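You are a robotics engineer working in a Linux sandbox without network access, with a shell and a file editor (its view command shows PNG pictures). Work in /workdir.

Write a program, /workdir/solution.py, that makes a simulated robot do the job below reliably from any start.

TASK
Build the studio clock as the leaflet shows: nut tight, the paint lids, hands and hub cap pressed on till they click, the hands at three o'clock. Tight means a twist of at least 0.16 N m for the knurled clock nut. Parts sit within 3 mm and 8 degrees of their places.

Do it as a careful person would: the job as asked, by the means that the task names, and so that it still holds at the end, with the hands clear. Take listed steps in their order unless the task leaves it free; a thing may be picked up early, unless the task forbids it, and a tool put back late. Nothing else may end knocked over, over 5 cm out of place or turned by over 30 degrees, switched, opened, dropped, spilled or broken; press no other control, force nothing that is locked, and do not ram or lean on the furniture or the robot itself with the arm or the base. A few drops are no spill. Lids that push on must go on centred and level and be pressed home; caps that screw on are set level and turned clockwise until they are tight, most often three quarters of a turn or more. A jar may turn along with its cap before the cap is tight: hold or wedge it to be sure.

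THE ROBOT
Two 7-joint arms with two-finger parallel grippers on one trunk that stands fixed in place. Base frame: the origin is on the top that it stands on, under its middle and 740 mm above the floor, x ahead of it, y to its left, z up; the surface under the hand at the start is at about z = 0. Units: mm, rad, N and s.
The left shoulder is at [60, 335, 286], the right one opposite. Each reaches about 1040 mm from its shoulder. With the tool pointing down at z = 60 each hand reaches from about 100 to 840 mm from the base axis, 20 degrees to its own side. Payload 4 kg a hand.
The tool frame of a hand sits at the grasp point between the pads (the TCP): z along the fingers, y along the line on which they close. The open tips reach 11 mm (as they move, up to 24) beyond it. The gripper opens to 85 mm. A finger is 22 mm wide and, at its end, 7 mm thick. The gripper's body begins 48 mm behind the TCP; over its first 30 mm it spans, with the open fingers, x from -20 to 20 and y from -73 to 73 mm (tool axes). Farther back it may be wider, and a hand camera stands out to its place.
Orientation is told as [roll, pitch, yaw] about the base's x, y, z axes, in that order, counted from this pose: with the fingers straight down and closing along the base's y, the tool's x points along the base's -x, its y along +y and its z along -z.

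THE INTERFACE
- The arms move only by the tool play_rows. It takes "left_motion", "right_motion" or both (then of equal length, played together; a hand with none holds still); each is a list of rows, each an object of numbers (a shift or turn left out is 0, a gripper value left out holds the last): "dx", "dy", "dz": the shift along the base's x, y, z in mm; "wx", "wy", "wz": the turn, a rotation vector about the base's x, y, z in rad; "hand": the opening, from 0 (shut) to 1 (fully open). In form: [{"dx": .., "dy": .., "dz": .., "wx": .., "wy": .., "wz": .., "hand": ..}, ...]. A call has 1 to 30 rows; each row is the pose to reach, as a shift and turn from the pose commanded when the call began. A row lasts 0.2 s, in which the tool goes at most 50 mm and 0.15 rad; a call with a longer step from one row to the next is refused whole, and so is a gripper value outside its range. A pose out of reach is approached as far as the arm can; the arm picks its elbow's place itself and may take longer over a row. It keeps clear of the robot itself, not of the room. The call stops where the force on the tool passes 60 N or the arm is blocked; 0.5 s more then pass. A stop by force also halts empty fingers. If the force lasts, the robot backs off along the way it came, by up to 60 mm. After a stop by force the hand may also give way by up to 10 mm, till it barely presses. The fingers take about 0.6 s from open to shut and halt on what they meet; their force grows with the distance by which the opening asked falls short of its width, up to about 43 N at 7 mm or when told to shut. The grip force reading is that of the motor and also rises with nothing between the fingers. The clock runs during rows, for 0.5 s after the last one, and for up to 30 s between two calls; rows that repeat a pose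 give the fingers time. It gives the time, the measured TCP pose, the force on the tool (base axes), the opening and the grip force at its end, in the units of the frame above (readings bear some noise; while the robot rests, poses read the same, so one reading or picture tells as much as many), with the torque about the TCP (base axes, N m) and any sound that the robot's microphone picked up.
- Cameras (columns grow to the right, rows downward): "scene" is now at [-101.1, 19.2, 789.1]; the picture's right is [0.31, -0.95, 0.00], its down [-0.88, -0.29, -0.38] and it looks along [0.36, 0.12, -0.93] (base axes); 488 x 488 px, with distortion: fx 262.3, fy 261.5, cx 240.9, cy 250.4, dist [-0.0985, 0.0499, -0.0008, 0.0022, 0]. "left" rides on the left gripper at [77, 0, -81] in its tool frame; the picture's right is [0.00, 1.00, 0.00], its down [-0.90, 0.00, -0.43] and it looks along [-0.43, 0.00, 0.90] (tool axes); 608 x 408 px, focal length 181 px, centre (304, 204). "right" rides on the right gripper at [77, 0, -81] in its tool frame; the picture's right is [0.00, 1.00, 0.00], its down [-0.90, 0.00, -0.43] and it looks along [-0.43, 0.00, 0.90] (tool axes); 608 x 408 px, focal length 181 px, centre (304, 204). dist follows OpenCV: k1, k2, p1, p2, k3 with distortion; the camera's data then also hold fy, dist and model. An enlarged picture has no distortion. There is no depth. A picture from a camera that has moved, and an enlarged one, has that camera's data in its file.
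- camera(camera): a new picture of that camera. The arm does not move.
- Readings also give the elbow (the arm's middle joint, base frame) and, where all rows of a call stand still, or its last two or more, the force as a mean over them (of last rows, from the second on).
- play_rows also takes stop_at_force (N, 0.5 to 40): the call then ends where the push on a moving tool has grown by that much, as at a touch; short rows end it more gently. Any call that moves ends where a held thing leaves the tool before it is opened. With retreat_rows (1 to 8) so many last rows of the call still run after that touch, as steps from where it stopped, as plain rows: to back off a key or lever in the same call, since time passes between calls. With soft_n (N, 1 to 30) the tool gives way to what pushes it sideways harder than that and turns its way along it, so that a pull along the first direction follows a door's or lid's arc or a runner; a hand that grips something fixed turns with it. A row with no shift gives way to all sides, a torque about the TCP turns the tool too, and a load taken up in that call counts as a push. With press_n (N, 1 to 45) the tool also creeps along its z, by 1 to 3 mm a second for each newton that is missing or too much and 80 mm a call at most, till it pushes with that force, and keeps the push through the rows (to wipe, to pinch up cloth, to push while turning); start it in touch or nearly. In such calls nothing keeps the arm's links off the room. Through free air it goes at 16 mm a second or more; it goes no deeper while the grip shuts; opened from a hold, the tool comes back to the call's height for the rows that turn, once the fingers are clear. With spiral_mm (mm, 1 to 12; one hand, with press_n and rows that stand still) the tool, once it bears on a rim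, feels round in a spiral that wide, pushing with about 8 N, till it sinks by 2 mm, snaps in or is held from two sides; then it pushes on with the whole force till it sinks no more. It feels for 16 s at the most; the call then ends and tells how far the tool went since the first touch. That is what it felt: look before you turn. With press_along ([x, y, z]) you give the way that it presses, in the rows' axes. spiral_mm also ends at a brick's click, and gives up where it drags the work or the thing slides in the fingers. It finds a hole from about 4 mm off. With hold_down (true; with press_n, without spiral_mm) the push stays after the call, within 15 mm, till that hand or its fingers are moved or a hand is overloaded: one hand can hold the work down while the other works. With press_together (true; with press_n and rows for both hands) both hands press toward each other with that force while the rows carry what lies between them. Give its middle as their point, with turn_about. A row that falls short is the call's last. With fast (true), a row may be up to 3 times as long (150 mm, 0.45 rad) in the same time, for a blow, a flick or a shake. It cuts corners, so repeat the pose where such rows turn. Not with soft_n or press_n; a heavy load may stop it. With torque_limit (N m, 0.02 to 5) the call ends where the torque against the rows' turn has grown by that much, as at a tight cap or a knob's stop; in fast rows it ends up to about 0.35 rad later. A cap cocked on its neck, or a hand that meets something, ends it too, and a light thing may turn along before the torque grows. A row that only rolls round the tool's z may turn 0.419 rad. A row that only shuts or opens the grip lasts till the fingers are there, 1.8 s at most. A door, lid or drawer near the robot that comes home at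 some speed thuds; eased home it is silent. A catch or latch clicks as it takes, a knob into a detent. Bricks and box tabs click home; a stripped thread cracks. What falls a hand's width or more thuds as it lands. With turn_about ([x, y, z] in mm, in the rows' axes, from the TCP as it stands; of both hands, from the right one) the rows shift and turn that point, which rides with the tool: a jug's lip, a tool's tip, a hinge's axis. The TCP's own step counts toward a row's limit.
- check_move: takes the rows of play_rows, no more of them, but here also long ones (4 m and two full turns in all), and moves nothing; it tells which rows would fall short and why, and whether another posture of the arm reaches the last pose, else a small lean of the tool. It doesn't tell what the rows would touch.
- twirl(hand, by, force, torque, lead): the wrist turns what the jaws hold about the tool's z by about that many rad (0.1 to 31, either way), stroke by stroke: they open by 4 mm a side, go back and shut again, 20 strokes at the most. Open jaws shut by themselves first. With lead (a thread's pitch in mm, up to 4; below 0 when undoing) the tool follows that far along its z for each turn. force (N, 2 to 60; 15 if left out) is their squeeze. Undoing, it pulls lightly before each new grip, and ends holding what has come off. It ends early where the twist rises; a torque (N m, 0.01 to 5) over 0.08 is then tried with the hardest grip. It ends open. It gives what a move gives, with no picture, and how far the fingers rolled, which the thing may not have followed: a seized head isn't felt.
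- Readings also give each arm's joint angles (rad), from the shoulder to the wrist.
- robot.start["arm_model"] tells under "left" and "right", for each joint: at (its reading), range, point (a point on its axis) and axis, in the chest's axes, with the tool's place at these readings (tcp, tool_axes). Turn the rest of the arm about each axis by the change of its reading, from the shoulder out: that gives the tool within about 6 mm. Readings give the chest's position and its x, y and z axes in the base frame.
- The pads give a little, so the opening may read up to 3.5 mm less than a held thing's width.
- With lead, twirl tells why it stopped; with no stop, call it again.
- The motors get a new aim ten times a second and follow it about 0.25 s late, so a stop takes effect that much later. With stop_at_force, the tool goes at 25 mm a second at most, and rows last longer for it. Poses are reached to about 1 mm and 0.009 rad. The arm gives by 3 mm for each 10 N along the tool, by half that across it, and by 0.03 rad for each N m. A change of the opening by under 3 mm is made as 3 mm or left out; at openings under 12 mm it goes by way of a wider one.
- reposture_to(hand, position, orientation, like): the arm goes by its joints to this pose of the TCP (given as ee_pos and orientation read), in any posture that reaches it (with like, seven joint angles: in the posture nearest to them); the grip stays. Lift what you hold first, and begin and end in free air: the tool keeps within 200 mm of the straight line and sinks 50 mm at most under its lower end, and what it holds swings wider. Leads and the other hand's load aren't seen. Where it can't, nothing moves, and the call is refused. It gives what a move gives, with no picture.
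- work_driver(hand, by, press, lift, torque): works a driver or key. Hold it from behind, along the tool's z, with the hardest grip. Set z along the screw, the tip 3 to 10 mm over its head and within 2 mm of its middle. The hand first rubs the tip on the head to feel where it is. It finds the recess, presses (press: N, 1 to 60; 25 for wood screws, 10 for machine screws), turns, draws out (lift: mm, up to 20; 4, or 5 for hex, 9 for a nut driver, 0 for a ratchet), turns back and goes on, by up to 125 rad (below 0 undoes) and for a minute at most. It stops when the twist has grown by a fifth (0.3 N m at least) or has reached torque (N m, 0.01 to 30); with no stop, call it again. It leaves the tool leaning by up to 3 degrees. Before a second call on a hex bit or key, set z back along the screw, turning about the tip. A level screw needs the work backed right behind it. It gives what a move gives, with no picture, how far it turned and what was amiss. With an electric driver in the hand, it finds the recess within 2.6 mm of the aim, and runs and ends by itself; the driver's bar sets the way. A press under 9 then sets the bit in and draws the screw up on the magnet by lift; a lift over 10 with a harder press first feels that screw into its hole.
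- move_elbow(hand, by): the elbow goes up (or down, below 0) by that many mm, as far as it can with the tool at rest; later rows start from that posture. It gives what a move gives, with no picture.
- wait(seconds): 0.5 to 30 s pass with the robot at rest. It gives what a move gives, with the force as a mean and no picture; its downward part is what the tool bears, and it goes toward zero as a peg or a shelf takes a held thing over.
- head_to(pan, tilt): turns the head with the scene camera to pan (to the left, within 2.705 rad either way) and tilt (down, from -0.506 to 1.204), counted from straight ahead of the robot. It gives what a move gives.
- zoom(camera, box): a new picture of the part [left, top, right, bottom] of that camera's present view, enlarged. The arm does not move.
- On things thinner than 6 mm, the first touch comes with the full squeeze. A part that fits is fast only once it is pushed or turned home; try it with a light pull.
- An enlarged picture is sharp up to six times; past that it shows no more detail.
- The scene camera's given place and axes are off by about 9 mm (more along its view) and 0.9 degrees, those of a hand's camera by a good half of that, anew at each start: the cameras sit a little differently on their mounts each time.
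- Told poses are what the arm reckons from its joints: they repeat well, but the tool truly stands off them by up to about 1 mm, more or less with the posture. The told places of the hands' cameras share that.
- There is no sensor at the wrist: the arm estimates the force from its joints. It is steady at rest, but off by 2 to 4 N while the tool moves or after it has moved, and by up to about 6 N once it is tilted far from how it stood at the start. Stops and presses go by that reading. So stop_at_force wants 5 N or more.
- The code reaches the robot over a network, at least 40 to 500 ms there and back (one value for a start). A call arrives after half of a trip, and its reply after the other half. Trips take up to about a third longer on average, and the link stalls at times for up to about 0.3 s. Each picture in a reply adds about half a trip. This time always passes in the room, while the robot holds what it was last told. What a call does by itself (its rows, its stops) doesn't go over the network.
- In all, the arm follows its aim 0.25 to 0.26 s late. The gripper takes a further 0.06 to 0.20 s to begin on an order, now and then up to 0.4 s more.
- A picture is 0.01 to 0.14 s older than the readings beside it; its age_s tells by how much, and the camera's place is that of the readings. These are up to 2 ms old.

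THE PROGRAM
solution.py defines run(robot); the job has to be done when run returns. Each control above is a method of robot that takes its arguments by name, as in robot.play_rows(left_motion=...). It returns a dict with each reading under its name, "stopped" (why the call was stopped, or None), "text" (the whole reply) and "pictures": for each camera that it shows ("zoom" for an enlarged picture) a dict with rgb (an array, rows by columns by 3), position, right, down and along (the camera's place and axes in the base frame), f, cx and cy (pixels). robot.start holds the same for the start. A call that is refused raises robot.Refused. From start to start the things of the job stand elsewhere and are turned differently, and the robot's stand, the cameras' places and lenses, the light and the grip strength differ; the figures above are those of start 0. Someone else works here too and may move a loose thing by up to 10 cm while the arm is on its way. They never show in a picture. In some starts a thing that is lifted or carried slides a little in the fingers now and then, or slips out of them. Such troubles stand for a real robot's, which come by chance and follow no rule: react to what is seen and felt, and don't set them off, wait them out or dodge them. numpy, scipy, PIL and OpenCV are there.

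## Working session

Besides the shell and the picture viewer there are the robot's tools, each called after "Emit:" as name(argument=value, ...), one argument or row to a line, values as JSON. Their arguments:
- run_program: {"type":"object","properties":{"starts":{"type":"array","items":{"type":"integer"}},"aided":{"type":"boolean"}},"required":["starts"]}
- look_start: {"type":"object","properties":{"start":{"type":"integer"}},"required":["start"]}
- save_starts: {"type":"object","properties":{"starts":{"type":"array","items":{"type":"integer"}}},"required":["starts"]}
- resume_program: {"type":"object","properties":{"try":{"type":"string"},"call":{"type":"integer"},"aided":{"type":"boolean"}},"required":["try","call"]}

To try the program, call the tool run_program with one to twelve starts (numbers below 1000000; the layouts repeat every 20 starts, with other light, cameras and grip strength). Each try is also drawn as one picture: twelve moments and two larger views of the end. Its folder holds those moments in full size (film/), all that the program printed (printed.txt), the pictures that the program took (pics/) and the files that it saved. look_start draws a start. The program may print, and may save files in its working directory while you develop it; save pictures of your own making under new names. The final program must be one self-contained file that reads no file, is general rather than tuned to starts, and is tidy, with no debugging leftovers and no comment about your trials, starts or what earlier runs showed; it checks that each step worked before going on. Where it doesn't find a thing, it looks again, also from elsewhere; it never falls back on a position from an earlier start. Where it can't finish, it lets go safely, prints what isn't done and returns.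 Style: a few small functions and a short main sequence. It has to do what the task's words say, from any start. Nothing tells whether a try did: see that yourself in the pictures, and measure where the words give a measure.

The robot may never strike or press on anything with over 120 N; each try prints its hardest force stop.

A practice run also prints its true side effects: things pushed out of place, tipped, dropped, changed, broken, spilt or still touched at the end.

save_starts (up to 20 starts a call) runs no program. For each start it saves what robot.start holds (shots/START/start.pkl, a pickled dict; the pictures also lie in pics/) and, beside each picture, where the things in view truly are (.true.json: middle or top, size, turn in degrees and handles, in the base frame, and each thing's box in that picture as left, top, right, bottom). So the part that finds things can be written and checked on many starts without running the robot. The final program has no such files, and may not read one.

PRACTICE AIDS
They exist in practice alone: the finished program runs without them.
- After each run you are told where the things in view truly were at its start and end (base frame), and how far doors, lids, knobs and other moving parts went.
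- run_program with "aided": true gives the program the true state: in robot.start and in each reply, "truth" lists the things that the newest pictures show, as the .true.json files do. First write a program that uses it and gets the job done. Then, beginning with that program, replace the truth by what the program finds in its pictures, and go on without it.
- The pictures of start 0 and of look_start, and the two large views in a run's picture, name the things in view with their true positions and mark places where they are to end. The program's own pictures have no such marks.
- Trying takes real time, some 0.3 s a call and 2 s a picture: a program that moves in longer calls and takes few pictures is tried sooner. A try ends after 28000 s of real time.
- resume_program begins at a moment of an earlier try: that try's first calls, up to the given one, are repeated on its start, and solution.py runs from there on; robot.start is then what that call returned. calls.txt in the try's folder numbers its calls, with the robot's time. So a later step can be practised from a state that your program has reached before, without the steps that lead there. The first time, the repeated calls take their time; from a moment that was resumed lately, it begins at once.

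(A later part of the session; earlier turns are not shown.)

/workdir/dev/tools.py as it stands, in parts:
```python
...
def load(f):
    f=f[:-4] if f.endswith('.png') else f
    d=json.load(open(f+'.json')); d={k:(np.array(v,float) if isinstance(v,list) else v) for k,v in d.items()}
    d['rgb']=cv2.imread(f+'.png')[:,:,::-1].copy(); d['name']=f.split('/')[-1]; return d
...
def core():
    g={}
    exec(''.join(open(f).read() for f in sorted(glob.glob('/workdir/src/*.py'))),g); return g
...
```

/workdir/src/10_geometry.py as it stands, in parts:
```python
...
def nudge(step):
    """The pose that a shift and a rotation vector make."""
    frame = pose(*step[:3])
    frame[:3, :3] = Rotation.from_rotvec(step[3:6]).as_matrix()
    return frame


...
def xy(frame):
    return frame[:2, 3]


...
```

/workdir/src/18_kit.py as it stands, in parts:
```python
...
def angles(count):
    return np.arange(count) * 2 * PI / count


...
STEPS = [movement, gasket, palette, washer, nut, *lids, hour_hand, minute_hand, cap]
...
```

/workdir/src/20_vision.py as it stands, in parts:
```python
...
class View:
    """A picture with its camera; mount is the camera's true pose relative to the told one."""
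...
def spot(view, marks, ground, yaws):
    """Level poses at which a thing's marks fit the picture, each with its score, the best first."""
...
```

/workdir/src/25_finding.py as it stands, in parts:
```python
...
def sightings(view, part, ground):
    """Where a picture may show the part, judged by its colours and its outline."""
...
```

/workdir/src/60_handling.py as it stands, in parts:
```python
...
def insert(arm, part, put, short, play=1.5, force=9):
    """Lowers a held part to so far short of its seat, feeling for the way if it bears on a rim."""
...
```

```bash
cd /workdir && cat src/50_planning.py src/60_handling.py src/70_fitting.py dev/trace.py
```

```text
# ---------------------------------------------------------------- choosing grips

TILTS = (0.0, 0.1, -0.1, 0.2, -0.2, 0.32, -0.32, 0.45)


@dataclass
class Plan:
    cost: float
    arm: Arm
    pick: np.ndarray
    put: np.ndarray


def awkwardness(bench, arm, stance):
    gap = bench.table.clearance(apply(tool(stance), BODY)).min()
    return arm.strain(stance) + max(0, 25 - gap) / 5


def pick_stance(arm, part, frame, grip, tilt):
    """The stance in which the tool's axis runs through the part's middle."""
    yaw = heading(frame) + grip
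    tilt += np.arcsin(frame[:2, 2] @ direction(yaw))
    middle = apply(frame, part.middle)
    ground = apply(frame, (*part.middle[:2], 0))[2]
    z = ground + part.tip if ground > 12 else max(ground + part.tip, ground + 0.4 * (part is not movement))
    spot = middle[:2] - direction(yaw) * np.tan(tilt) * (middle[2] - z - 11 * abs(np.sin(tilt)))
    return arm.stance_for(tool(stance_at(spot, z, yaw, tilt)))


def footing(part, seen, stance):
    """The share of the ground under the open fingers that something else takes up."""
    reach = part.gape / 2 + np.array([3, 8, 13, 18])
    points = apply(pose(*stance[:2], seen.frame[2, 3] + 4, stance[3]), box((-13, -7, 0, 7, 13), np.r_[reach, -reach], [0]))
    clear = GROUND + " brown" if stance[2] > 8.5 else "table"
    return 1 - seen.view.has(clear, points).mean()


def crowding(bench, part, stance):
    """How far the opening fingers would come too near to the lids that are in place."""
    others = [bench.seat(other)[:3, 3] for other in lids if other in bench.built]
    local = np.abs(apply(np.linalg.inv(tool(stance)), np.reshape(others, (-1, 3))))[:, :2]
    return np.maximum(0, 15 - length(np.maximum(local - (13, part.gape / 2 + 15), 0))).sum() * (part in lids)


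def best_put(bench, arm, part, hold, goal, free):
    """The least awkward stance that brings a held part to the goal, with its cost; free leaves its turn open."""
    stances = [arm.stance_for(goal @ pose(yaw=yaw) @ np.linalg.inv(hold)) for yaw in angles(24 if free else 1)]
    costs = [awkwardness(bench, arm, stance) + crowding(bench, part, stance) / 2 for stance in stances]
    return min(costs), stances[np.argmin(costs)]


def plans(bench, part, seen, goal, free, fuss):
    """Ways for one arm to take a part to the goal, the best first; fuss is the cost of tilting the tool."""
    found = []
    for arm in bench.arms:
        for tilt in TILTS:
            picks = [pick_stance(arm, part, seen.frame, grip, tilt) for grip in part.grips]
            costs = [awkwardness(bench, arm, pick) + 8 * footing(part, seen, pick) * (part is not palette)
                     + 10 * abs(seen.frame[:2, 2] @ direction(pick[3] + PI / 2))
                     + (0.5 if arm.parked else 0.1 * abs(pick[3] - arm.stance[3])) for pick in picks]
            for index in np.argsort(costs)[:2]:
                if costs[index] < 12:
                    hold = np.linalg.inv(tool(picks[index])) @ seen.frame
                    cost, put = best_put(bench, arm, part, hold, goal, free)
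                    found.append(Plan(costs[index] + cost + fuss * abs(put[4]), arm, picks[index], put))
    return sorted(found, key=lambda plan: plan.cost)


def spare_place(bench, part, near):
    """A bare place on the table that both arms reach with ease."""
    spots = box(np.arange(130, 460, 15), np.arange(-300, 301, 15), [0])
    costs = 5 * outside(bench.room(spots), part.shape.size + 35, np.inf) + length(spots[:, :2] - xy(near)) / 10
    for arm in bench.arms:
        costs += outside(length(spots[:, :2] - arm.shoulder), 270, 660)
    return pose(*spots[costs.argmin()])


def choose(bench, part):
    """A plan that the arm can carry out, and the spare place that it leads to if it does not lead to the clock."""
    seen, goal = bench.seen[part], bench.seat(part)
    options = [(plan.cost, plan, None) for plan in plans(bench, part, seen, goal, not part.keyed, 40 if part is nut else 5)]
    if part not in (gasket, washer, palette) and (not options or options[0][0] > 2.5):
        spare = spare_place(bench, part, seen.frame)
        onward = min((plan.cost for yaw in angles(4 if part.keyed else 1) for plan in plans(
            bench, part, Sighting(1, spare @ pose(yaw=yaw), seen.view), goal, not part.keyed, 40 if part is nut else 5)), default=99)
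        options += [(plan.cost + onward + 1, plan, spare) for plan in plans(bench, part, seen, spare, True, 1)]
    for _, plan, spare in sorted(options, key=lambda option: option[0])[:12]:
        arm = bench.use(plan.arm)
        arm.limber()
        if arm.reaches(*arm.route(arm.stance, plan.pick), plan.pick, *arm.route(plan.pick, plan.put), plan.put):
            return plan, spare
    raise Trouble(f"no arm reaches the {part.name}")


def best_clock_pose(bench):
    """A pose for the back, near its present one, that leaves room for the palette and is well in reach."""
    board = np.vstack([circle(113, 0, count=24), box((-110, -135, -160, -185), (-75, -45, -15, 15, 45, 70), [0])])
    shifts = np.vstack([[0, 0], 20 * direction(angles(8)), 40 * direction(angles(12))])
    frames = np.array([pose(*xy(bench.clock) + shift, 0, heading(bench.clock) + turn) for shift in shifts for turn in angles(36)])
    room = bench.room(np.array([apply(frame, board) for frame in frames]), [(xy(bench.clock), 122)])
    palette_at = bench.seen[palette].frame

    def cost(frame):
        reach = min(outside(length(xy(frame) - arm.shoulder), 245, 690) for arm in bench.arms)
        lifter = min(bench.arms, key=lambda arm: length(xy(palette_at) - arm.shoulder))
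        grip = outside(length(apply(frame, palette.middle)[:2] - lifter.shoulder), 245, 690)
        changed = length(xy(frame) - xy(bench.clock)) / 40 + 0.3 * abs(wrap(heading(frame) - heading(bench.clock)))
        return reach / 8 + grip / 50 + changed + 2 * outside(wrap(heading(frame) - heading(palette_at)), -0.7, 0.7)

    return frames[np.argmin([cost(frame) for frame in frames] + np.maximum(0, 14 - room).sum(1) / 10)]


# ---------------------------------------------------------------- taking and bringing

def refind(bench, arm, part):
    """Looks for a part near where it was last seen."""
    last = bench.seen[part].frame
    for radius in (part.shape.size + 60, 400):
        view = arm.look(last[:3, 3], radius)
        found = likeliest(sightings(view, part, last[2, 3]), last)
        if found and found.score > 0.4 and length(xy(found.frame) - xy(last)) < 135:
            if not part.keyed:
                found.frame = pose(*found.frame[:3, 3], heading(last))
            bench.seen[part] = found
            return True
    return False


def measure(arm, part, seen):
    """The pose of a part under the hand, from the sighting from above and a close picture."""
    view = arm.look(apply(seen.frame, (0, 0, 6)), part.shape.size + 8)
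    turn = 0.04 * part.keyed
    close, share = locate(view, part.shape, seen.frame, 6, turn, rise=4)
    z = crossing([seen.view, view], [seen.frame, close])[2]
    ground = min(part.grounds, key=lambda ground: abs(ground - z))
    frame, share = locate(view, part.shape, at_level(view, close, ground), 1, turn)
    if share < 0.4:
        raise Trouble(f"the {part.name} is not where it was")
    return frame


def look_down(bench, arm, plan):
    """Holds the camera nearly straight above the place of a grip."""
    yaw = plan.pick[3]
    stances = [stance_at(plan.pick[:2] + 80 * direction(yaw + side), CARRY, yaw) for side in (0, 1.2, -1.2, 2.2, -2.2)]
    stances.append(at_height(plan.pick, CARRY))
    costs = [awkwardness(bench, arm, stance) + extra for stance, extra in zip(stances, (0, 0.3, 0.3, 0.6, 0.6, 2))]
    arm.travel(stances[np.argmin(costs)], opening=60)


def take(bench, part):
    """Picks a part up; gives the plan, the spare place it is bound for if any, and its pose in the tool's frame."""
    plan, spare = choose(bench, part)
    arm = plan.arm
    if not arm.calibrated:
        bench.calibrate(arm, min((lid for lid in lids if lid in bench.seen), key=lambda lid: abs(length(xy(bench.seen[lid].frame) - arm.shoulder) - 470)))
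    look_down(bench, arm, plan)
    if not refind(bench, arm, part):
        bench.mistaken.append((part, xy(bench.seen.pop(part).frame)))
        raise Trouble(f"the {part.name} is not where it was")
    plan, spare = choose(bench, part)
    if plan.arm is not arm:
        raise Trouble(f"the {part.name} is better left to the other arm")
    seen = bench.seen[part]
    arm.travel(raised(plan.pick, 45 if part is movement else 32), opening=part.gape + (0 if part is palette else 5))
    frame = measure(arm, part, seen)
    grip = min(part.grips, key=lambda grip: abs(wrap(heading(frame) + grip - plan.pick[3])))
    pick = pick_stance(arm, part, frame, grip, plan.pick[4])
    arm.go(at_height(pick, arm.stance[2]))
    if arm.lower(pick) > 1.5:
        raise Trouble(f"the fingers found no room beside the {part.name}")
    arm.grip(part.squeeze)
    if abs(arm.opening - part.width) > 2.5:
        raise Trouble(f"the {part.name} is not between the fingers")
    hold = np.linalg.inv(arm.now) @ frame
    hold[1, 3] = 0.0
    return arm, hold, spare


def check_hold(arm, part, hold):
    """The pose of a held part in the tool's frame, as the camera shows it."""
    expected = arm.now @ hold
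    view = arm.look(apply(expected, (0, 0, 6)), part.shape.size + 8)
    loose = {"rise": 3, "tip": 0.05} if part is palette else {}
    frame, share = locate(view, part.shape, expected, 3, 0.15 * part.keyed, **loose)
    if part is gasket:
        return hold
    if share < 0.3:
        raise Trouble(f"the {part.name} has slipped in the fingers")
    return np.linalg.inv(arm.now) @ frame


def hover(bench, arm, part, hold):
    """Brings a held part above its seat; gives the stance that would seat it."""
    _, put = best_put(bench, arm, part, hold, bench.seat(part), not part.keyed)
    for _ in range(3):
        arm.travel(at_height(put, 76 + max(part.tip, 0)))
        hold = check_hold(arm, part, hold)
        held = arm.now @ hold
        bench.sight_clock(arm, [apply(held, points) for points in part.shape.solids or [part.shape.points]])
        goal = bench.seat(part)
        if not part.keyed:
            goal = pose(*goal[:3, 3], heading(held))
        upright = hold if part is not palette else np.linalg.inv(arm.now) @ pose(*held[:3, 3], heading(held))
        put = stance_of(goal @ np.linalg.inv(upright), arm.stance[3])
        if length(put[:2] - arm.stance[:2]) < 6:
            return put
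        _, put = best_put(bench, arm, part, hold, bench.seat(part), not part.keyed)
    raise Trouble("the clock does not stay in its place")


def set_down(bench, arm, part, hold, spare):
    """Stands a held part on a bare place of the table."""
    _, put = best_put(bench, arm, part, hold, spare, True)
    arm.travel(raised(put, 15))
    arm.lower(put, 7)
    bench.seen[part].frame = arm.now @ hold
    let_go(arm, part)


def let_go(arm, part):
    arm.grip(part.gape)
    arm.go(at_height(arm.stance, CARRY))


def insert(arm, part, put, short, play=1.5, force=9):
    """Lowers a held part to so far short of its seat, feeling for the way if it bears on a rim."""
    arm.go(at_height(put, arm.stance[2]), dwell=2)
    if arm.lower(raised(put, short), force) > play:
        arm.press(8, spiral_mm=2.5)
        if arm.lower(at_height(arm.stance, put[2] + short), force) > play:
            raise Trouble(f"the {part.name} does not go in")


def inspect(bench, arm, part):
    """Checks with the empty hand that a part sits in its place."""
    if part is palette:
        arm.go(stance_at(xy(bench.clock), CARRY, *arm.stance[3:]))
    bench.built.append(part)
    try:
        bench.sight_clock(arm)
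        seat = bench.seat(part)
        view = arm.look(apply(seat, (0, 0, 6)), part.shape.size + 8)
        frame, share = locate(view, part.shape, seat, 5, 0.3 * part.keyed)
    finally:
        bench.built.remove(part)
    turn = abs(wrap(heading(frame) - heading(seat))) * part.keyed
    if share < 0.25 or length(xy(frame) - xy(seat)) > 1.6 or turn > 0.09:
        raise Trouble(f"the {part.name} does not sit in its place")


# ---------------------------------------------------------------- fitting the parts

def lay_in(bench, arm, part, put):
    """The movement and the palette drop into their seats."""
    insert(arm, part, put, 0)
    let_go(arm, part)


def tamp(arm, spot, top, opening, forces):
    """Presses on a part's top with the finger tips; tells whether it snapped in."""
    yaw, tilt = arm.stance[3:]
    above = stance_at(spot - 8 * np.clip(tilt / 0.1, -1, 1) * -direction(yaw), top + 4, yaw, tilt)
    arm.go(at_height(arm.stance, CARRY - 12), at_height(above, CARRY - 12))
    arm.grip(opening)
    arm.lower(above)
    return any(arm.press(force) for force in forces)


def fit_gasket(bench, arm, part, put):
    """The gasket is tight on the thread: it is pushed down held, then home with the finger tips."""
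    insert(arm, part, put, 24, play=2)
    arm.press(18, rows=10)
    arm.grip(part.gape)
    tamp(arm, xy(bench.seat(part)), 30, 14, [18])
    if arm.height() > 24:
        raise Trouble("the gasket is not down on the movement")
    arm.go(at_height(arm.stance, CARRY), opening=30)


def fit_washer(bench, arm, part, put):
    """The finger tips reach below the washer, so it slides the last bit by itself."""
    insert(arm, part, put, 4.5)
    let_go(arm, part)


def twist(arm):
    """The torque against a clockwise turn; the reading errs anew with each move, so it is a mean over small ones."""
    readings = []
    for _ in range(8):
        arm.roll_to(arm.stance[3] - 0.015, dwell=2)
        readings.append(arm.twist)
    return np.mean(readings)


def fit_nut(bench, arm, part, put):
    """Sets the nut on the thread and turns it down, stroke by stroke, slowly toward the end."""
    insert(arm, part, put, 7)
    arm.press(6, rows=4)
    middle = arm.stance[:2]
    end, start = sorted(arm.yaw(middle, roll) for roll in (0.45, 0.45 + 1.5 * PI))
    arm.roll_to(start)
    turned_by = 0.0
    while turned_by < 50:
        before = arm.stance[3]
        if turned_by < 23:
            suspect = arm.roll_to(end, torque_limit=0.35)
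        else:
            suspect = arm.roll_to(before - 0.22) or arm.twist > 0.17
        if suspect and twist(arm) > 0.24:
            let_go(arm, part)
            return
        turned_by += before - arm.stance[3]
        if arm.stance[3] < end + 0.1:
            arm.grip(part.gape)
            arm.go(stance_at(middle, 34, arm.stance[3]))
            arm.roll_to(arm.stance[3] + 1.5 * PI)
            arm.grip(0)
    raise Trouble("the nut does not tighten")


def snap_on(bench, arm, part, put):
    """Lids, hands and cap: pressed in the grip, then if need be harder with the finger tips, till they click."""
    insert(arm, part, put, 2)
    snapped = any(arm.press(force) for force in (15, 24))
    spot = xy(bench.seat(part))
    arm.grip(part.gape)
    opening = {hour_hand: 8, minute_hand: 6}.get(part, 0)
    top = part.seat[2, 3] + (21 if part in lids else 11)
    if not snapped and not tamp(arm, spot, top, opening, (25, 35, 45)):
        raise Trouble(f"the {part.name} did not click")
    arm.go(at_height(arm.stance, CARRY))
    if arm.opening < 20:
        arm.grip(40)


def face_clock(bench):
    """Turns the back by its movement so that the palette will have room."""
    goal = best_clock_pose(bench)
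    for _ in range(4):
        turn = wrap(heading(goal) - heading(bench.clock))
        if abs(turn) < 0.1 and length(xy(goal) - xy(bench.clock)) < 8:
            return
        step = pose(*xy(goal), 0, heading(bench.clock) + np.clip(turn, -1.7, 1.7)) @ movement.seat
        options = []
        for arm in bench.arms:
            for grip, tilt in itertools.product(movement.grips, TILTS):
                pick = pick_stance(arm, movement, bench.seat(movement), grip, tilt)
                put = stance_of(step @ np.linalg.inv(bench.seat(movement)) @ tool(pick), pick[3])
                options.append(Plan(arm.strain(pick) + arm.strain(put) + 5 * abs(tilt) + arm.parked / 2, arm, pick, put))
        plan = min(options, key=lambda plan: plan.cost)
        arm, before = bench.use(plan.arm), bench.clock
        arm.limber()
        arm.travel(at_height(plan.pick, 70), opening=movement.gape)
        bench.sight_clock(arm)
        if length(xy(bench.clock) - xy(before)) > 10:
            goal = best_clock_pose(bench)
            continue
        pick = stance_of(bench.clock @ np.linalg.inv(before) @ tool(plan.pick), plan.pick[3])
        arm.go(at_height(pick, 70))
        if arm.lower(raised(pick, 1)) < 2:
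            arm.grip(0)
            held = np.linalg.inv(arm.now) @ bench.clock
            arm.move(at_height(plan.put, arm.stance[2]), step=10, dwell=2)
            bench.clock = pose(*xy(arm.now @ held), 0, heading(arm.now @ held))
        let_go(arm, movement)
        bench.sight_clock(arm)


FITTERS = {movement: lay_in, gasket: fit_gasket, palette: lay_in, washer: fit_washer, nut: fit_nut}


def mount(bench, part):
    """Fetches a part and fits it, by way of a spare place if no arm can do both."""
    for _ in range(3):
        if part not in bench.seen:
            bench.survey()
        if part not in bench.seen:
            raise Trouble(f"the {part.name} is nowhere to be seen")
        arm, hold, spare = take(bench, part)
        if spare is not None:
            set_down(bench, arm, part, hold, spare)
            continue
        put = hover(bench, arm, part, hold)
        FITTERS.get(part, snap_on)(bench, arm, part, put)
        del bench.seen[part]
        inspect(bench, arm, part)
        bench.built.append(part)
        return arm
    raise Trouble(f"the {part.name} could not be brought to the clock")


def run(robot):
    bench = Bench(robot)
    for arm in bench.arms:
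        arm.go(at_height(arm.stance, 310))
    bench.find_back()
    for arm in bench.arms:
        if length(xy(bench.clock) - arm.shoulder) < 790:
            bench.calibrate(arm, back)
    bench.survey()
    for part in STEPS:
        arm = mount(bench, part)
        if part is movement:
            face_clock(bench)
        if part in (movement, palette, lids[-1]):
            bench.sight_shaft(arm)
    for arm in bench.arms:
        arm.park()


# ======== development tracing (not part of the final program)
import PIL.Image, functools, time, pickle, traceback
np.set_printoptions(precision=2, suppress=True, linewidth=200)
_log = open('log.txt', 'w'); _n = [0]; _depth = [0]; _calls = [0]; _B = [None]
def fmt(a): return np.array2string(np.asarray(a, float), precision=2, suppress_small=True, separator=' ').replace('  ', ' ').replace('  ', ' ')
def pf(T): return 'None' if T is None else fmt(np.r_[T[:3, 3], np.degrees(heading(T)), np.degrees(lean(T))])
def LOG(*a): print(' ' * _depth[0], *a, file=_log, flush=True)
def shot(view, shape, frame, tag):
    im = np.clip(view.rgb, 0, 255).astype(np.uint8).copy()
    pts, n, pix, found = edges(view, shape, frame, 2.5); p = view.project(apply(frame, pts))
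    for q, e, f in zip(p, pix, found):
        cv2.circle(im, (int(q[0] * 16), int(q[1] * 16)), 20, (0, 255, 255) if f and length(q - e) < 1.3 else (255, 0, 0), -1, cv2.LINE_AA, 4)
    _n[0] += 1; cv2.putText(im, tag, (4, 400), 0, .7, (255, 255, 0), 2); PIL.Image.fromarray(im).save(f'v{_n[0]:03d}.jpg', quality=85); return _n[0]
_locate = locate
def locate(view, shape, guess, *a, **k):
    import sys
    who = sys._getframe(1).f_code.co_name; f, s = _locate(view, shape, guess, *a, **k)
    if who != 'sightings': LOG(f'loc {who} v{shot(view, shape, f, who)} s{s:.2f}', pf(f), 'd', fmt(f[:3, 3] - guess[:3, 3]), f'{np.degrees(wrap(heading(f) - heading(guess))):.1f}')
    return f, s
def _wrap(name, show=None, owner=None):
    f = getattr(owner, name) if owner else globals()[name]
    @functools.wraps(f)
    def g(*a, **k):
        tag = ' '.join(x.name if isinstance(x, Part) else x.side if isinstance(x, Arm) else '' for x in a).strip()
        if not show: LOG(f'{name} {tag} #{_calls[0]} t{max(A.reply["time_s"] for A in _B[0].arms):.0f}')
        _depth[0] += 1
        try: r = f(*a, **k)
        except Trouble as e:
            if not getattr(e, 'told', 0): e.told = 1; LOG('!! TROUBLE', e); print(f'#{_calls[0]} {name}:', e)
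            raise
        finally: _depth[0] -= 1
        if show:
            t = show(a, r)
            if t: LOG(name, t)
        return r
    setattr(owner, name, g) if owner else globals().__setitem__(name, g)
def _snd(A): return ' | '.join(l[:200] for l in A.reply['text'].split('\n') if not l.startswith(('time_s', 'left_', 'right_', 'chest', 'head', 'truth')) and 'joints allow' not in l)
def _st(A): return f"{fmt(stance_of(A.now, A.stance[3]))} F{fmt(A.reply[A.side + '_contact_force'])} o{A.opening} {_snd(A)}"
for n in 'mount take hover inspect set_down face_clock insert tamp'.split(): _wrap(n)
for n in 'survey calibrate sight_shaft'.split(): _wrap(n, owner=Bench)
_wrap('choose', lambda a, r: f'{r[0].cost:.1f} {r[0].arm.side} {fmt(r[0].pick)} {fmt(r[0].put)} spare {pf(r[1])}')
_wrap('refind', lambda a, r: f'{r} {a[0].seen[a[2]].score:.2f} {pf(a[0].seen[a[2]].frame)}')
_wrap('crossing', lambda a, r: fmt(r)); _wrap('best_clock_pose', lambda a, r: pf(a[0].clock) + ' -> ' + pf(r)); _wrap('twist', lambda a, r: f'{r:.2f} yaw {a[0].stance[3]:.2f}')
_wrap('calibrate', lambda a, r: f'{fmt(r[0][:3, 3])} {pf(r[1])} {r[2]:.2f}')
_wrap('lower', lambda a, r: f'{r:.1f} ' + _st(a[0]), Arm); _wrap('press', lambda a, r: f'{a[1]} {r} ' + _st(a[0]), Arm)
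_wrap('grip', lambda a, r: f'{a[1]:.0f} -> {a[0].opening} {_snd(a[0])}' if a[1] < 23 or _snd(a[0]) else '', Arm)
_wrap('move', lambda a, r: f'{r} {_st(a[0])} q{fmt(a[0].joints)}' if r or 'heard' in _snd(a[0]) else '', Arm)
_wrap('reaches', lambda a, r: '' if r else 'NO ' + _last[0]['text'][:300], Arm); _wrap('swing', lambda a, r: f'{a[0].side} {fmt(a[1])}', Arm)
_wrap('survey', lambda a, r: ' '.join(f'{p.name.split()[0]} {s.score:.2f}{fmt(xy(s.frame).round())}' for p, s in a[0].seen.items()) + f' wall {a[0].table.wall}', Bench)
_wrap('sight_shaft', lambda a, r: fmt(a[0].shaft), Bench)
_last = [None]; _Bench = Bench.__init__
def _init(self, robot): _Bench(self, robot); _B[0] = self
Bench.__init__ = _init
class _Robot:
    def __init__(self, robot): self.r = robot; self.start = robot.start; self.Refused = robot.Refused
    def __getattr__(self, name):
        def g(**k):
            _calls[0] += 1; _last[0] = getattr(self.r, name)(**k); return _last[0]
        return g
_run = run
def run(robot):
    t = time.process_time()
    try: _run(_Robot(robot))
    except Exception as e: LOG(traceback.format_exc()); print('CRASH', ''.join(traceback.format_exception(e)[-3:])[-500:])
    print('built', len(_B[0].built), f'cpu {time.process_time() - t:.0f}')
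```

```bash
cd /workdir && ls runs/034_start0 runs/034_start0/pics | head -120; cat dev/data.py dev/tools.py | head -120; cat build.sh; cat tmp/mont.py
```

```text
runs/034_start0:
calls.txt
film
film.png
log.txt
pics
printed.txt
solution.py
v001.jpg
v002.jpg
v003.jpg
v004.jpg
v005.jpg
v006.jpg
v007.jpg
v008.jpg
v009.jpg
v010.jpg

runs/034_start0/pics:
000_left.json
000_left.png
000_right.json
000_right.png
000_scene.json
000_scene.png
011_zoom.json
011_zoom.png
014_zoom.json
014_zoom.png
016_zoom.json
016_zoom.png
019_zoom.json
019_zoom.png
021_zoom.json
021_zoom.png
032_zoom.json
032_zoom.png
035_zoom.json
035_zoom.png
037_zoom.json
037_zoom.png
040_zoom.json
040_zoom.png
042_zoom.json
042_zoom.png
049_left.json
049_left.png
050_zoom.json
050_zoom.png
051_zoom.json
051_zoom.png
052_zoom.json
052_zoom.png
053_zoom.json
053_zoom.png
059_right.json
059_right.png
060_zoom.json
060_zoom.png
061_zoom.json
061_zoom.png
062_zoom.json
062_zoom.png
063_zoom.json
063_zoom.png
066_right.json
066_right.png
067_zoom.json
067_zoom.png
068_zoom.json
068_zoom.png
069_zoom.json
069_zoom.png
070_zoom.json
070_zoom.png
import sys; sys.path.insert(0,'/workdir/dev')
from tools import *
import pickle
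np.set_printoptions(precision=2,suppress=True,linewidth=170)
IDS=list(range(20))+[21]
def rundir(n): return f'/workdir/runs/033_start{n}' if os.path.exists(f'/workdir/runs/033_start{n}') else f'/workdir/runs/032_start{n}'
def pics(n):
    """survey stations [(side, wide, tiles)], calibration views {side: [..]}, start pictures"""
    D=[load(f) for f in sorted(glob.glob(rundir(n)+'/pics/*.png'))]
    start={d['name'][4:]:d for d in D[:3]}; st=[]; cal=[]
    for d in D[3:]:
        if d['position'][2]>700: continue
        if d['position'][2]<250: cal.append(d)
        elif 'zoom' not in d['name']: st.append((d['name'][4:],d,[]))
        else: st[-1][2].append(d)
    return st,{'left':cal[:5],'right':cal[5:]},start
def truth0(n):
    T={t['name']:t for t in json.load(open(rundir(n)+'/truth.json')).values()}
    for f in glob.glob(f'/workdir/shots/{n%20}/pics/*.true.json'):
        for t in json.load(open(f))['things']: T[t['name']]=t
    return T
import json, glob, os, numpy as np, cv2
if os.path.exists("tmp/a.png"): os.remove("tmp/a.png")
from scipy.spatial.transform import Rotation as Rot
def load(f):
    f=f[:-4] if f.endswith('.png') else f
    d=json.load(open(f+'.json')); d={k:(np.array(v,float) if isinstance(v,list) else v) for k,v in d.items()}
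    d['rgb']=cv2.imread(f+'.png')[:,:,::-1].copy(); d['name']=f.split('/')[-1]; return d
def pose(d,cal=np.zeros(6)):
    R=np.stack([d['right'],d['down'],d['along']],1); u,_,vt=np.linalg.svd(R); R=u@vt
    return d['position']+R@cal[:3], R@Rot.from_rotvec(cal[3:]).as_matrix()
def proj(d,P,cal=np.zeros(6)):
    c,R=pose(d,cal); q=(P-c)@R
    return q[...,:2]/q[...,2:]*d['f']+[d['cx'],d['cy']]
def rect(d,c,half,s,cal=np.zeros(6),yaw=0):
    g=np.arange(-half,half,1/s); X,Y=np.meshgrid(g,-g)
    co,si=np.cos(yaw),np.sin(yaw)
    P=np.stack([c[0]+co*X-si*Y,c[1]+si*X+co*Y,0*X+c[2]],-1); uv=proj(d,P,cal).astype(np.float32)
    return cv2.remap(d['rgb'],uv[...,0],uv[...,1],cv2.INTER_CUBIC)
def grid(im,half,s,step=10):
    im=im.copy()
    for k in np.arange(-(half//step)*step,half,step):
        p=int(round((k+half)*s)); col=(255,255,255) if k%(5*step) else (255,0,0)
        ov=im.copy(); cv2.line(ov,(p,0),(p,9999),col,1); cv2.line(ov,(0,p),(9999,p),col,1); im=cv2.addWeighted(im,.7,ov,.3,0)
    return im
def save(f,ims,cols=3):
    H=max(i.shape[0] for i in ims);W=max(i.shape[1] for i in ims); rows=(len(ims)+cols-1)//cols
    M=np.zeros((rows*H,cols*W,3),np.uint8)
    for k,i in enumerate(ims):
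        if i.ndim==2: i=np.dstack([i]*3)
        M[k//cols*H:k//cols*H+i.shape[0],k%cols*W:k%cols*W+i.shape[1]]=i
    cv2.imwrite(f,M[:,:,::-1])
from scipy.optimize import least_squares
def circle(r,z=0,c=(0,0),n=48):
    a=np.arange(n)*2*np.pi/n; N=np.stack([np.cos(a),np.sin(a),0*a],1)
    return np.stack([N*r+[c[0],c[1],z],N],1)   # n,2,3 (point, outward normal)
def polygon(pts,z=0,step=2.5,skip=1.5):
    out=[]; pts=np.array(pts,float)
    for a,b in zip(pts,np.roll(pts,-1,0)):
        L=np.linalg.norm(b-a); t=(b-a)/L
        for u in np.linspace(.15,.85,7): out.append([[*(a+(b-a)*u),z],[t[1],-t[0],0]])
    return np.array(out)
def place(E,x,y,z,yaw=0):
    R=Rot.from_euler('z',yaw).as_matrix(); E=E@R.T; E[:,0]+=[x,y,z]; return E
def imnorm(d,E,cal):
    p=proj(d,E[:,0],cal); T=np.cross([0,0,1],E[:,1]); t=proj(d,E[:,0]+.1*T,cal)-p
    n=np.stack([t[:,1],-t[:,0]],1); n/=np.linalg.norm(n,axis=1)[:,None]
    o=proj(d,E[:,0]+.1*E[:,1],cal)-p; n*=np.sign((n*o).sum(1))[:,None]
    return p,n
def search(d,p,n,reach,pol=0,thr=2.):
    if 'sm' not in d: d['sm']=cv2.GaussianBlur(d['rgb'].astype(np.float32),(0,0),1.0)
    s=np.arange(-reach,reach+.01,.5); q=(p[:,None]+n[:,None]*s[None,:,None]).astype(np.float32)
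    pr=cv2.remap(d['sm'],q[...,0],q[...,1],cv2.INTER_CUBIC,borderMode=cv2.BORDER_REPLICATE)
    g=pr[:,2:]-pr[:,:-2]; m=np.linalg.norm(g,axis=2)/1.73
    pol=np.broadcast_to(pol,len(p))[:,None]
    m=np.where(pol*g.sum(2)<0,0,m)
    k=np.clip(m.argmax(1),1,m.shape[1]-2); i=np.arange(len(p)); a,b,c=m[i,k-1],m[i,k],m[i,k+1]
    ok=(b>=a)&(b>=c)&(b>thr)&(p[:,0]>3)&(p[:,0]<604)&(p[:,1]>3)&(p[:,1]<404)
    off=s[k+1]+.25*(a-c)/np.minimum(a-2*b+c,-1e-6)
    return p+n*off[:,None],ok
def fit(D,model,x,reaches,scale=.5,prior=None):
    for reach in reaches:
        obs=[]
        for i,d in enumerate(D):
            E,cal,pol=model(x,i); p,n=imnorm(d,E,cal); q,ok=search(d,p,n,reach,pol); obs.append((q,n,ok))
        def res(x):
            out=[]
            for i,(d,(q,n,ok)) in enumerate(zip(D,obs)):
                E,cal,pol=model(x,i); out.append(((proj(d,E[:,0],cal)-q)*n).sum(1)[ok])
            if prior: out.append(prior(x))
            return np.concatenate(out)
        r=least_squares(res,x,loss='cauchy',f_scale=max(scale,reach/6),x_scale='jac',max_nfev=20); x=r.x
    return x,np.median(abs(r.fun)),len(r.fun)
def draw(d,E,cal,sc=1):
    im=cv2.resize(d['rgb'],None,fx=sc,fy=sc,interpolation=cv2.INTER_CUBIC)
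    for u,v in proj(d,E[:,0] if E.ndim==3 else E,cal): cv2.circle(im,(int(((u+.5)*sc-.5)*16),int(((v+.5)*sc-.5)*16)),12,(0,255,0),-1,cv2.LINE_AA,4)
    return im
def core():
    g={}
    exec(''.join(open(f).read() for f in sorted(glob.glob('/workdir/src/*.py'))),g); return g
def overlay(S,view,shape,frame,size=300,crop=True):
    pts,n,pix,found=S['edges'](view,shape,frame,2.5); p=view.project(S['apply'](frame,pts))
    allp=view.project(S['apply'](frame,np.vstack(shape.solids+[r for r,_ in shape.rims])))
    lo,hi=np.clip(allp.min(0),0,608),np.clip(allp.max(0),0,608); c=(lo+hi)/2; h=max(hi-lo)/2*1.2+4; k=size/2/h
    M=np.array([[k,0,size/2-k*c[0]],[0,k,size/2-k*c[1]]]); im=cv2.warpAffine(np.clip(view.rgb,0,255).astype(np.uint8),M,(size,size),flags=cv2.INTER_CUBIC)
    for q,e,f in zip(p,pix,found):
        good=f and np.linalg.norm(q-e)<1.3; u=(M@np.r_[q,1])*16
        cv2.circle(im,(int(u[0]),int(u[1])),16,(0,255,255) if good else (255,0,0),-1,cv2.LINE_AA,4)
    return im
#!/bin/bash
# build.sh [extra dev files]: concatenates the sources into solution.py
cd /workdir; cat src/*.py "$@" > solution.py
import sys, cv2, numpy as np
# usage: mont.py out cols scale files...
out,cols,sc=sys.argv[1],int(sys.argv[2]),float(sys.argv[3])
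import os
if os.path.exists(out): os.remove(out)
ims=[]
for f in sys.argv[4:]:
    im=cv2.imread(f)
    im=cv2.resize(im,None,fx=sc,fy=sc,interpolation=cv2.INTER_CUBIC if sc>1 else cv2.INTER_AREA)
    cv2.putText(im,f.split('/')[-1][:-4],(3,14),0,0.45,(0,0,255),1)
    ims.append(im)
H=max(i.shape[0] for i in ims);W=max(i.shape[1] for i in ims)
rows=(len(ims)+cols-1)//cols
M=np.zeros((rows*H,cols*W,3),np.uint8)
for k,i in enumerate(ims):
    M[k//cols*H:k//cols*H+i.shape[0],k%cols*W:k%cols*W+i.shape[1]]=i
cv2.imwrite(out,M)
```

```bash
cd /workdir && P=runs/034_start0/pics; python tmp/mont.py tmp/a.png 5 0.55 $P/049_left.png $P/05[0-3]_zoom.png $P/059_right.png $P/06[0-3]_zoom.png $P/066_right.png $P/06[7-9]_zoom.png $P/070_zoom.png; cat runs/034_start0/calls.txt | cut -c1-150 | tail -45
```

```text
9 27.1 s play_rows
10 27.4 s zoom
11 31.7 s play_rows
12 32.0 s zoom
13 36.2 s play_rows
14 36.5 s zoom
15 40.6 s play_rows
16 40.9 s zoom
17 45.9 s play_rows
18 53.5 s reposture_to
19 58.3 s reposture_to
20 59.5 s play_rows
21 64.7 s play_rows
22 68.5 s play_rows
23 68.8 s zoom
24 72.7 s play_rows
25 73.0 s zoom
26 76.9 s play_rows
27 77.2 s zoom
28 80.6 s play_rows
29 80.9 s zoom
30 84.5 s play_rows
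31 84.9 s zoom
32 92.2 s play_rows
33 93.7 s play_rows
34 100.7 s reposture_to
35 104.1 s reposture_to
36 104.4 s camera
37 104.9 s zoom
38 105.4 s zoom
39 105.9 s zoom
40 106.3 s zoom
41 115.1 s reposture_to
42 122.4 s reposture_to
43 122.7 s camera
44 123.2 s zoom
45 123.7 s zoom
46 124.2 s zoom
47 124.7 s zoom
48 134.1 s reposture_to
49 134.4 s camera
50 135.0 s zoom
51 135.5 s zoom
52 136.0 s zoom
53 136.5 s zoom
```

View /workdir/tmp/a.png

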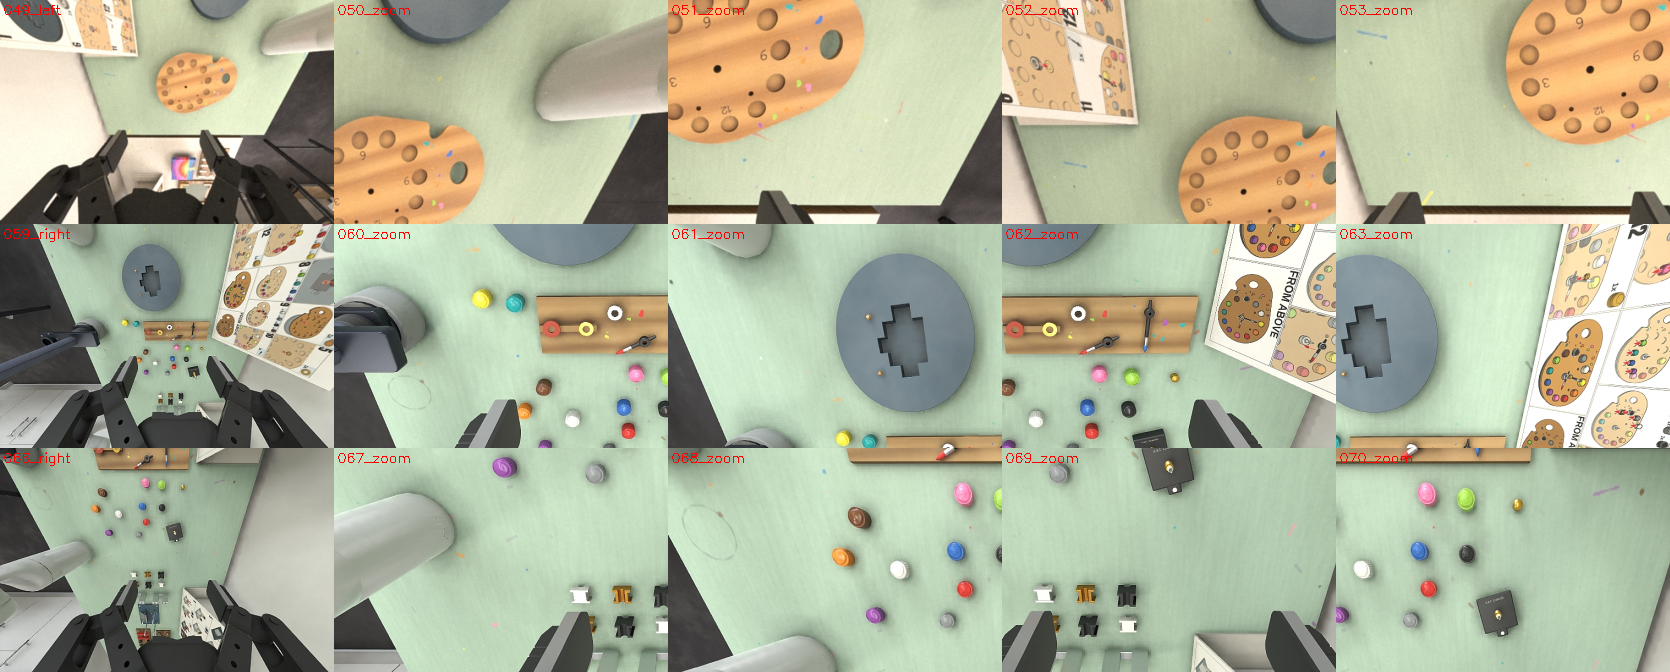

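```bash
cd /workdir && export OMP_NUM_THREADS=1 && cat > tmp/s1.py <<'E'
import sys; sys.path.insert(0,'dev')
from data import *
import time
S=core(); globals().update({k:v for k,v in S.items() if k!='load'})
mount=nudge(np.array((-5.924,-2.461,-3.996,-.00917,-.00005,-.00167)))
for n in '060 062'.split():
    v=View(load(f'runs/034_start0/pics/{n}_zoom.png'),mount)
    for p in STEPS:
        t=time.time()
        print(n,p.name,[(round(s,2),xy(f).round()) for s,f in spot(v,p.marks,p.grounds[0],angles(p.yaws))],[(round(s.score,2),s.frame[:3,3].round()) for s in sightings(v,p,p.grounds[0])],round(time.time()-t,2))
E
python tmp/s1.py
```

```text
060 movement [(np.float64(0.46), array([ -92., -139.])), (np.float64(0.44), array([ 135., -176.])), (np.float64(0.42), array([ -93., -217.]))] [(np.float64(0.27), array([-100., -144.,    0.])), (np.float64(0.29), array([ 139., -177.,    1.])), (np.float64(0.25), array([-100., -210.,   -0.]))] 0.87
060 gasket [(np.float64(1.0), array([241., -10.])), (np.float64(0.25), array([361.,  14.])), (np.float64(0.24), array([228., -21.]))] [(np.float64(0.98), array([240., -11.,  16.])), (np.float64(0.18), array([360.,  12.,  16.])), (np.float64(0.16), array([234., -17.,  16.]))] 0.05
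060 palette [(np.float64(0.37), array([397., -17.]))] [(np.float64(0.22), array([407., -20.,  30.]))] 0.13
060 washer [(np.float64(0.64), array([144.,  36.])), (np.float64(0.17), array([275., -13.]))] [(np.float64(0.49), array([147.,  35.,  16.])), (np.float64(0.12), array([275.,  -9.,  17.]))] 0.04
060 nut [(np.float64(1.0), array([331.,  14.])), (np.float64(0.28), array([346., -38.])), (np.float64(0.21), array([ 115., -166.]))] [(np.float64(0.92), array([331.,  14.,   8.])), (np.float64(0.21), array([345., -37.,   8.])), (np.float64(0.12), array([ 113., -168.,    8.]))] 0.09
060 pink lid [(np.float64(0.8), array([365., -92.]))] [(np.float64(0.67), array([365., -89.,   1.]))] 0.01
060 red lid [(np.float64(0.57), array([ 357., -208.])), (np.float64(0.39), array([369.,  14.])), (np.float64(0.33), array([339., -48.]))] [(np.float64(0.51), array([ 357., -208.,    1.])), (np.float64(0.28), array([361.,  10.,  -0.])), (np.float64(0.2), array([342., -42.,  -2.]))] 0.05
060 orange lid [(np.float64(0.63), array([ 189., -152.]))] [(np.float64(0.51), array([ 183., -161.,    4.]))] 0.02
060 yellow lid [(np.float64(0.69), array([149.,  30.]))] [(np.float64(0.57), array([146.,  33.,   0.]))] 0.01
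060 green lid [(np.float64(0.56), array([411., -93.])), (np.float64(0.24), array([351.,   5.]))] [(np.float64(0.38), array([417., -96.,   0.])), (np.float64(0.16), array([346.,   2.,  -0.]))] 0.03
060 teal lid [(np.float64(1.0), array([191.,  26.]))] [(np.float64(0.85), array([192.,  26.,   0.]))] 0.01
060 blue lid [(np.float64(0.75), array([ 348., -157.]))] [(np.float64(0.66), array([ 348., -157.,    0.]))] 0.01
060 purple lid [(np.float64(0.72), array([ 209., -234.]))] [(np.float64(0.5), array([ 211., -232.,   -1.]))] 0.02
060 white lid [(np.float64(0.88), array([ 261., -181.])), (np.float64(0.64), array([328.,   9.])), (np.float64(0.35), array([346., -44.]))] [(np.float64(0.74), array([ 261., -182.,    0.])), (np.float64(0.52), array([331.,  14.,  -0.])), (np.float64(0.23), array([341., -40.,  -1.]))] 0.05
060 grey lid [(np.float64(0.59), array([ 264., -164.])), (np.float64(0.56), array([40., 33.])), (np.float64(0.47), array([330.,  11.]))] [(np.float64(0.41), array([ 264., -162.,    0.])), (np.float64(0.33), array([43., 35.,  1.])), (np.float64(0.39), array([331.,  15.,  -0.]))] 0.06
060 black lid [(np.float64(0.72), array([376., -30.])), (np.float64(0.64), array([331.,  14.])), (np.float64(0.53), array([ 412., -157.]))] [(np.float64(0.53), array([381., -30.,  -0.])), (np.float64(0.52), array([331.,  14.,  -0.])), (np.float64(0.37), array([ 418., -161.,   -1.]))] 0.09
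060 brown lid [(np.float64(0.96), array([ 218., -117.])), (np.float64(0.53), array([282.,   2.])), (np.float64(0.44), array([249.,   1.]))] [(np.float64(0.85), array([ 218., -117.,    0.])), (np.float64(0.35), array([287.,  -4.,   2.])), (np.float64(0.28), array([245.,  -6.,   1.]))] 0.06
060 hour hand [(np.float64(0.88), array([376., -32.])), (np.float64(0.23), array([330.,  13.])), (np.float64(0.22), array([ 324., -249.]))] [(np.float64(0.83), array([376., -33.,   8.])), (np.float64(0.16), array([330.,  15.,   8.])), (np.float64(0.13), array([ 329., -240.,    9.]))] 0.14
060 minute hand [(np.float64(0.3), array([ 414., -161.]))] [(np.float64(0.2), array([ 414., -150.,    8.]))] 0.07
060 hub cap [(np.float64(0.56), array([153.,  39.])), (np.float64(0.5), array([139.,  24.])), (np.float64(0.46), array([319., -26.]))] [(np.float64(0.33), array([151.,  37.,   0.])), (np.float64(0.3), array([144.,  23.,  -0.])), (np.float64(0.28), array([323., -30.,   0.]))] 0.05
062 movement [(np.float64(0.56), array([ 550., -173.])), (np.float64(0.43), array([ 460., -236.])), (np.float64(0.34), array([ 587., -210.]))] [(np.float64(0.36), array([ 558., -175.,   -1.])), (np.float64(0.37), array([ 465., -244.,    0.])), (np.float64(0.22), array([ 587., -214.,   -0.]))] 0.7
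062 gasket [(np.float64(1.0), array([241., -10.])), (np.float64(0.27), array([226., -20.])), (np.float64(0.25), array([361.,  14.]))] [(np.float64(0.98), array([240., -11.,  16.])), (np.float64(0.16), array([225., -19.,  16.])), (np.float64(0.17), array([360.,  13.,  16.]))] 0.06
062 palette [(np.float64(0.4), array([296.,   4.])), (np.float64(0.3), array([601.,  23.]))] [(np.float64(0.23), array([301.,  10.,  29.])), (np.float64(0.18), array([602.,   9.,  31.]))] 0.32
062 washer [(np.float64(0.27), array([590., 128.])), (np.float64(0.25), array([586.,  -5.])), (np.float64(0.21), array([275.,  -6.]))] [(np.float64(0.13), array([595., 133.,  16.])), (np.float64(0.17), array([592.,  -8.,  17.])), (np.float64(0.14), array([275.,  -9.,  16.]))] 0.04
062 nut [(np.float64(1.0), array([331.,  14.])), (np.float64(0.5), array([697., -30.])), (np.float64(0.46), array([662.,  29.]))] [(np.float64(0.94), array([331.,  14.,   8.])), (np.float64(0.35), array([693., -35.,   9.])), (np.float64(0.33), array([666.,  26.,   8.]))] 0.3
062 pink lid [(np.float64(0.83), array([365., -91.])), (np.float64(0.3), array([454.,  -0.]))] [(np.float64(0.68), array([365., -90.,   0.])), (np.float64(0.19), array([449.,  -5.,   0.]))] 0.03
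062 red lid [(np.float64(0.59), array([ 356., -206.])), (np.float64(0.4), array([369.,  14.])), (np.float64(0.37), array([341., -47.]))] [(np.float64(0.53), array([ 357., -208.,    0.])), (np.float64(0.29), array([361.,  10.,  -1.])), (np.float64(0.23), array([346., -48.,   1.]))] 0.05
062 orange lid [(np.float64(0.19), array([586., -13.]))] [(np.float64(0.14), array([590., -17.,  -0.]))] 0.02
062 yellow lid [(np.float64(0.2), array([591.,  -0.])), (np.float64(0.15), array([600., 130.]))] [(np.float64(0.14), array([593.,  -1.,   1.])), (np.float64(0.09), array([597., 133.,   0.]))] 0.04
062 green lid [(np.float64(0.93), array([418., -97.])), (np.float64(0.24), array([352.,   5.])), (np.float64(0.2), array([536.,  29.]))] [(np.float64(0.85), array([417., -95.,   1.])), (np.float64(0.16), array([346.,   2.,  -0.])), (np.float64(0.13), array([532.,  25.,  -0.]))] 0.05
062 teal lid [(np.float64(0.37), array([480.,  -3.])), (np.float64(0.26), array([453., -26.])), (np.float64(0.16), array([536.,  17.]))] [(np.float64(0.26), array([486.,   4.,  -1.])), (np.float64(0.16), array([447., -29.,  -1.])), (np.float64(0.1), array([530.,  14.,  -2.]))] 0.06
062 blue lid [(np.float64(0.75), array([ 348., -156.])), (np.float64(0.42), array([429., -39.])), (np.float64(0.18), array([537.,   3.]))] [(np.float64(0.68), array([ 348., -157.,    0.])), (np.float64(0.3), array([423., -39.,  -0.])), (np.float64(0.12), array([532.,   4.,  -0.]))] 0.04
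062 purple lid [(np.float64(0.54), array([ 212., -234.])), (np.float64(0.36), array([458.,   2.]))] [(np.float64(0.34), array([ 212., -233.,   -1.])), (np.float64(0.24), array([452.,   7.,  -1.]))] 0.03
062 white lid [(np.float64(0.88), array([ 261., -182.])), (np.float64(0.64), array([332.,  10.])), (np.float64(0.5), array([520.,  22.]))] [(np.float64(0.74), array([ 261., -182.,    0.])), (np.float64(0.53), array([331.,  15.,  -0.])), (np.float64(0.32), array([525.,  26.,   0.]))] 0.11
062 grey lid [(np.float64(0.79), array([664., -29.])), (np.float64(0.59), array([ 264., -165.])), (np.float64(0.51), array([429., -26.]))] [(np.float64(0.48), array([665., -23.,  -0.])), (np.float64(0.38), array([ 265., -161.,   -1.])), (np.float64(0.33), array([436., -30.,  -1.]))] 0.08
062 black lid [(np.float64(0.84), array([ 417., -161.])), (np.float64(0.76), array([429.,  14.])), (np.float64(0.72), array([376., -31.]))] [(np.float64(0.76), array([ 418., -161.,   -0.])), (np.float64(0.52), array([433.,  19.,  -0.])), (np.float64(0.53), array([381., -30.,  -1.]))] 0.07
062 brown lid [(np.float64(0.66), array([ 221., -117.])), (np.float64(0.58), array([276.,   1.])), (np.float64(0.48), array([427.,   8.]))] [(np.float64(0.5), array([ 218., -117.,   -0.])), (np.float64(0.39), array([275.,   5.,   0.])), (np.float64(0.32), array([432.,   7.,  -1.]))] 0.06
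062 hour hand [(np.float64(0.88), array([376., -32.])), (np.float64(0.25), array([330.,  13.])), (np.float64(0.25), array([620., -20.]))] [(np.float64(0.81), array([375., -33.,   8.])), (np.float64(0.18), array([334.,  12.,   8.])), (np.float64(0.18), array([614., -17.,   8.]))] 0.15
062 minute hand [(np.float64(1.0), array([432.,  15.])), (np.float64(0.38), array([ 414., -165.])), (np.float64(0.27), array([375., -31.]))] [(np.float64(0.93), array([432.,  13.,   8.])), (np.float64(0.24), array([ 413., -163.,    8.])), (np.float64(0.19), array([376., -34.,   8.]))] 0.15
062 hub cap [(np.float64(0.88), array([487., -98.])), (np.float64(0.5), array([319., -27.])), (np.float64(0.43), array([597.,  -3.]))] [(np.float64(0.6), array([ 487., -100.,    0.])), (np.float64(0.29), array([323., -30.,  -0.])), (np.float64(0.26), array([600.,  -2.,  -1.]))] 0.04
```

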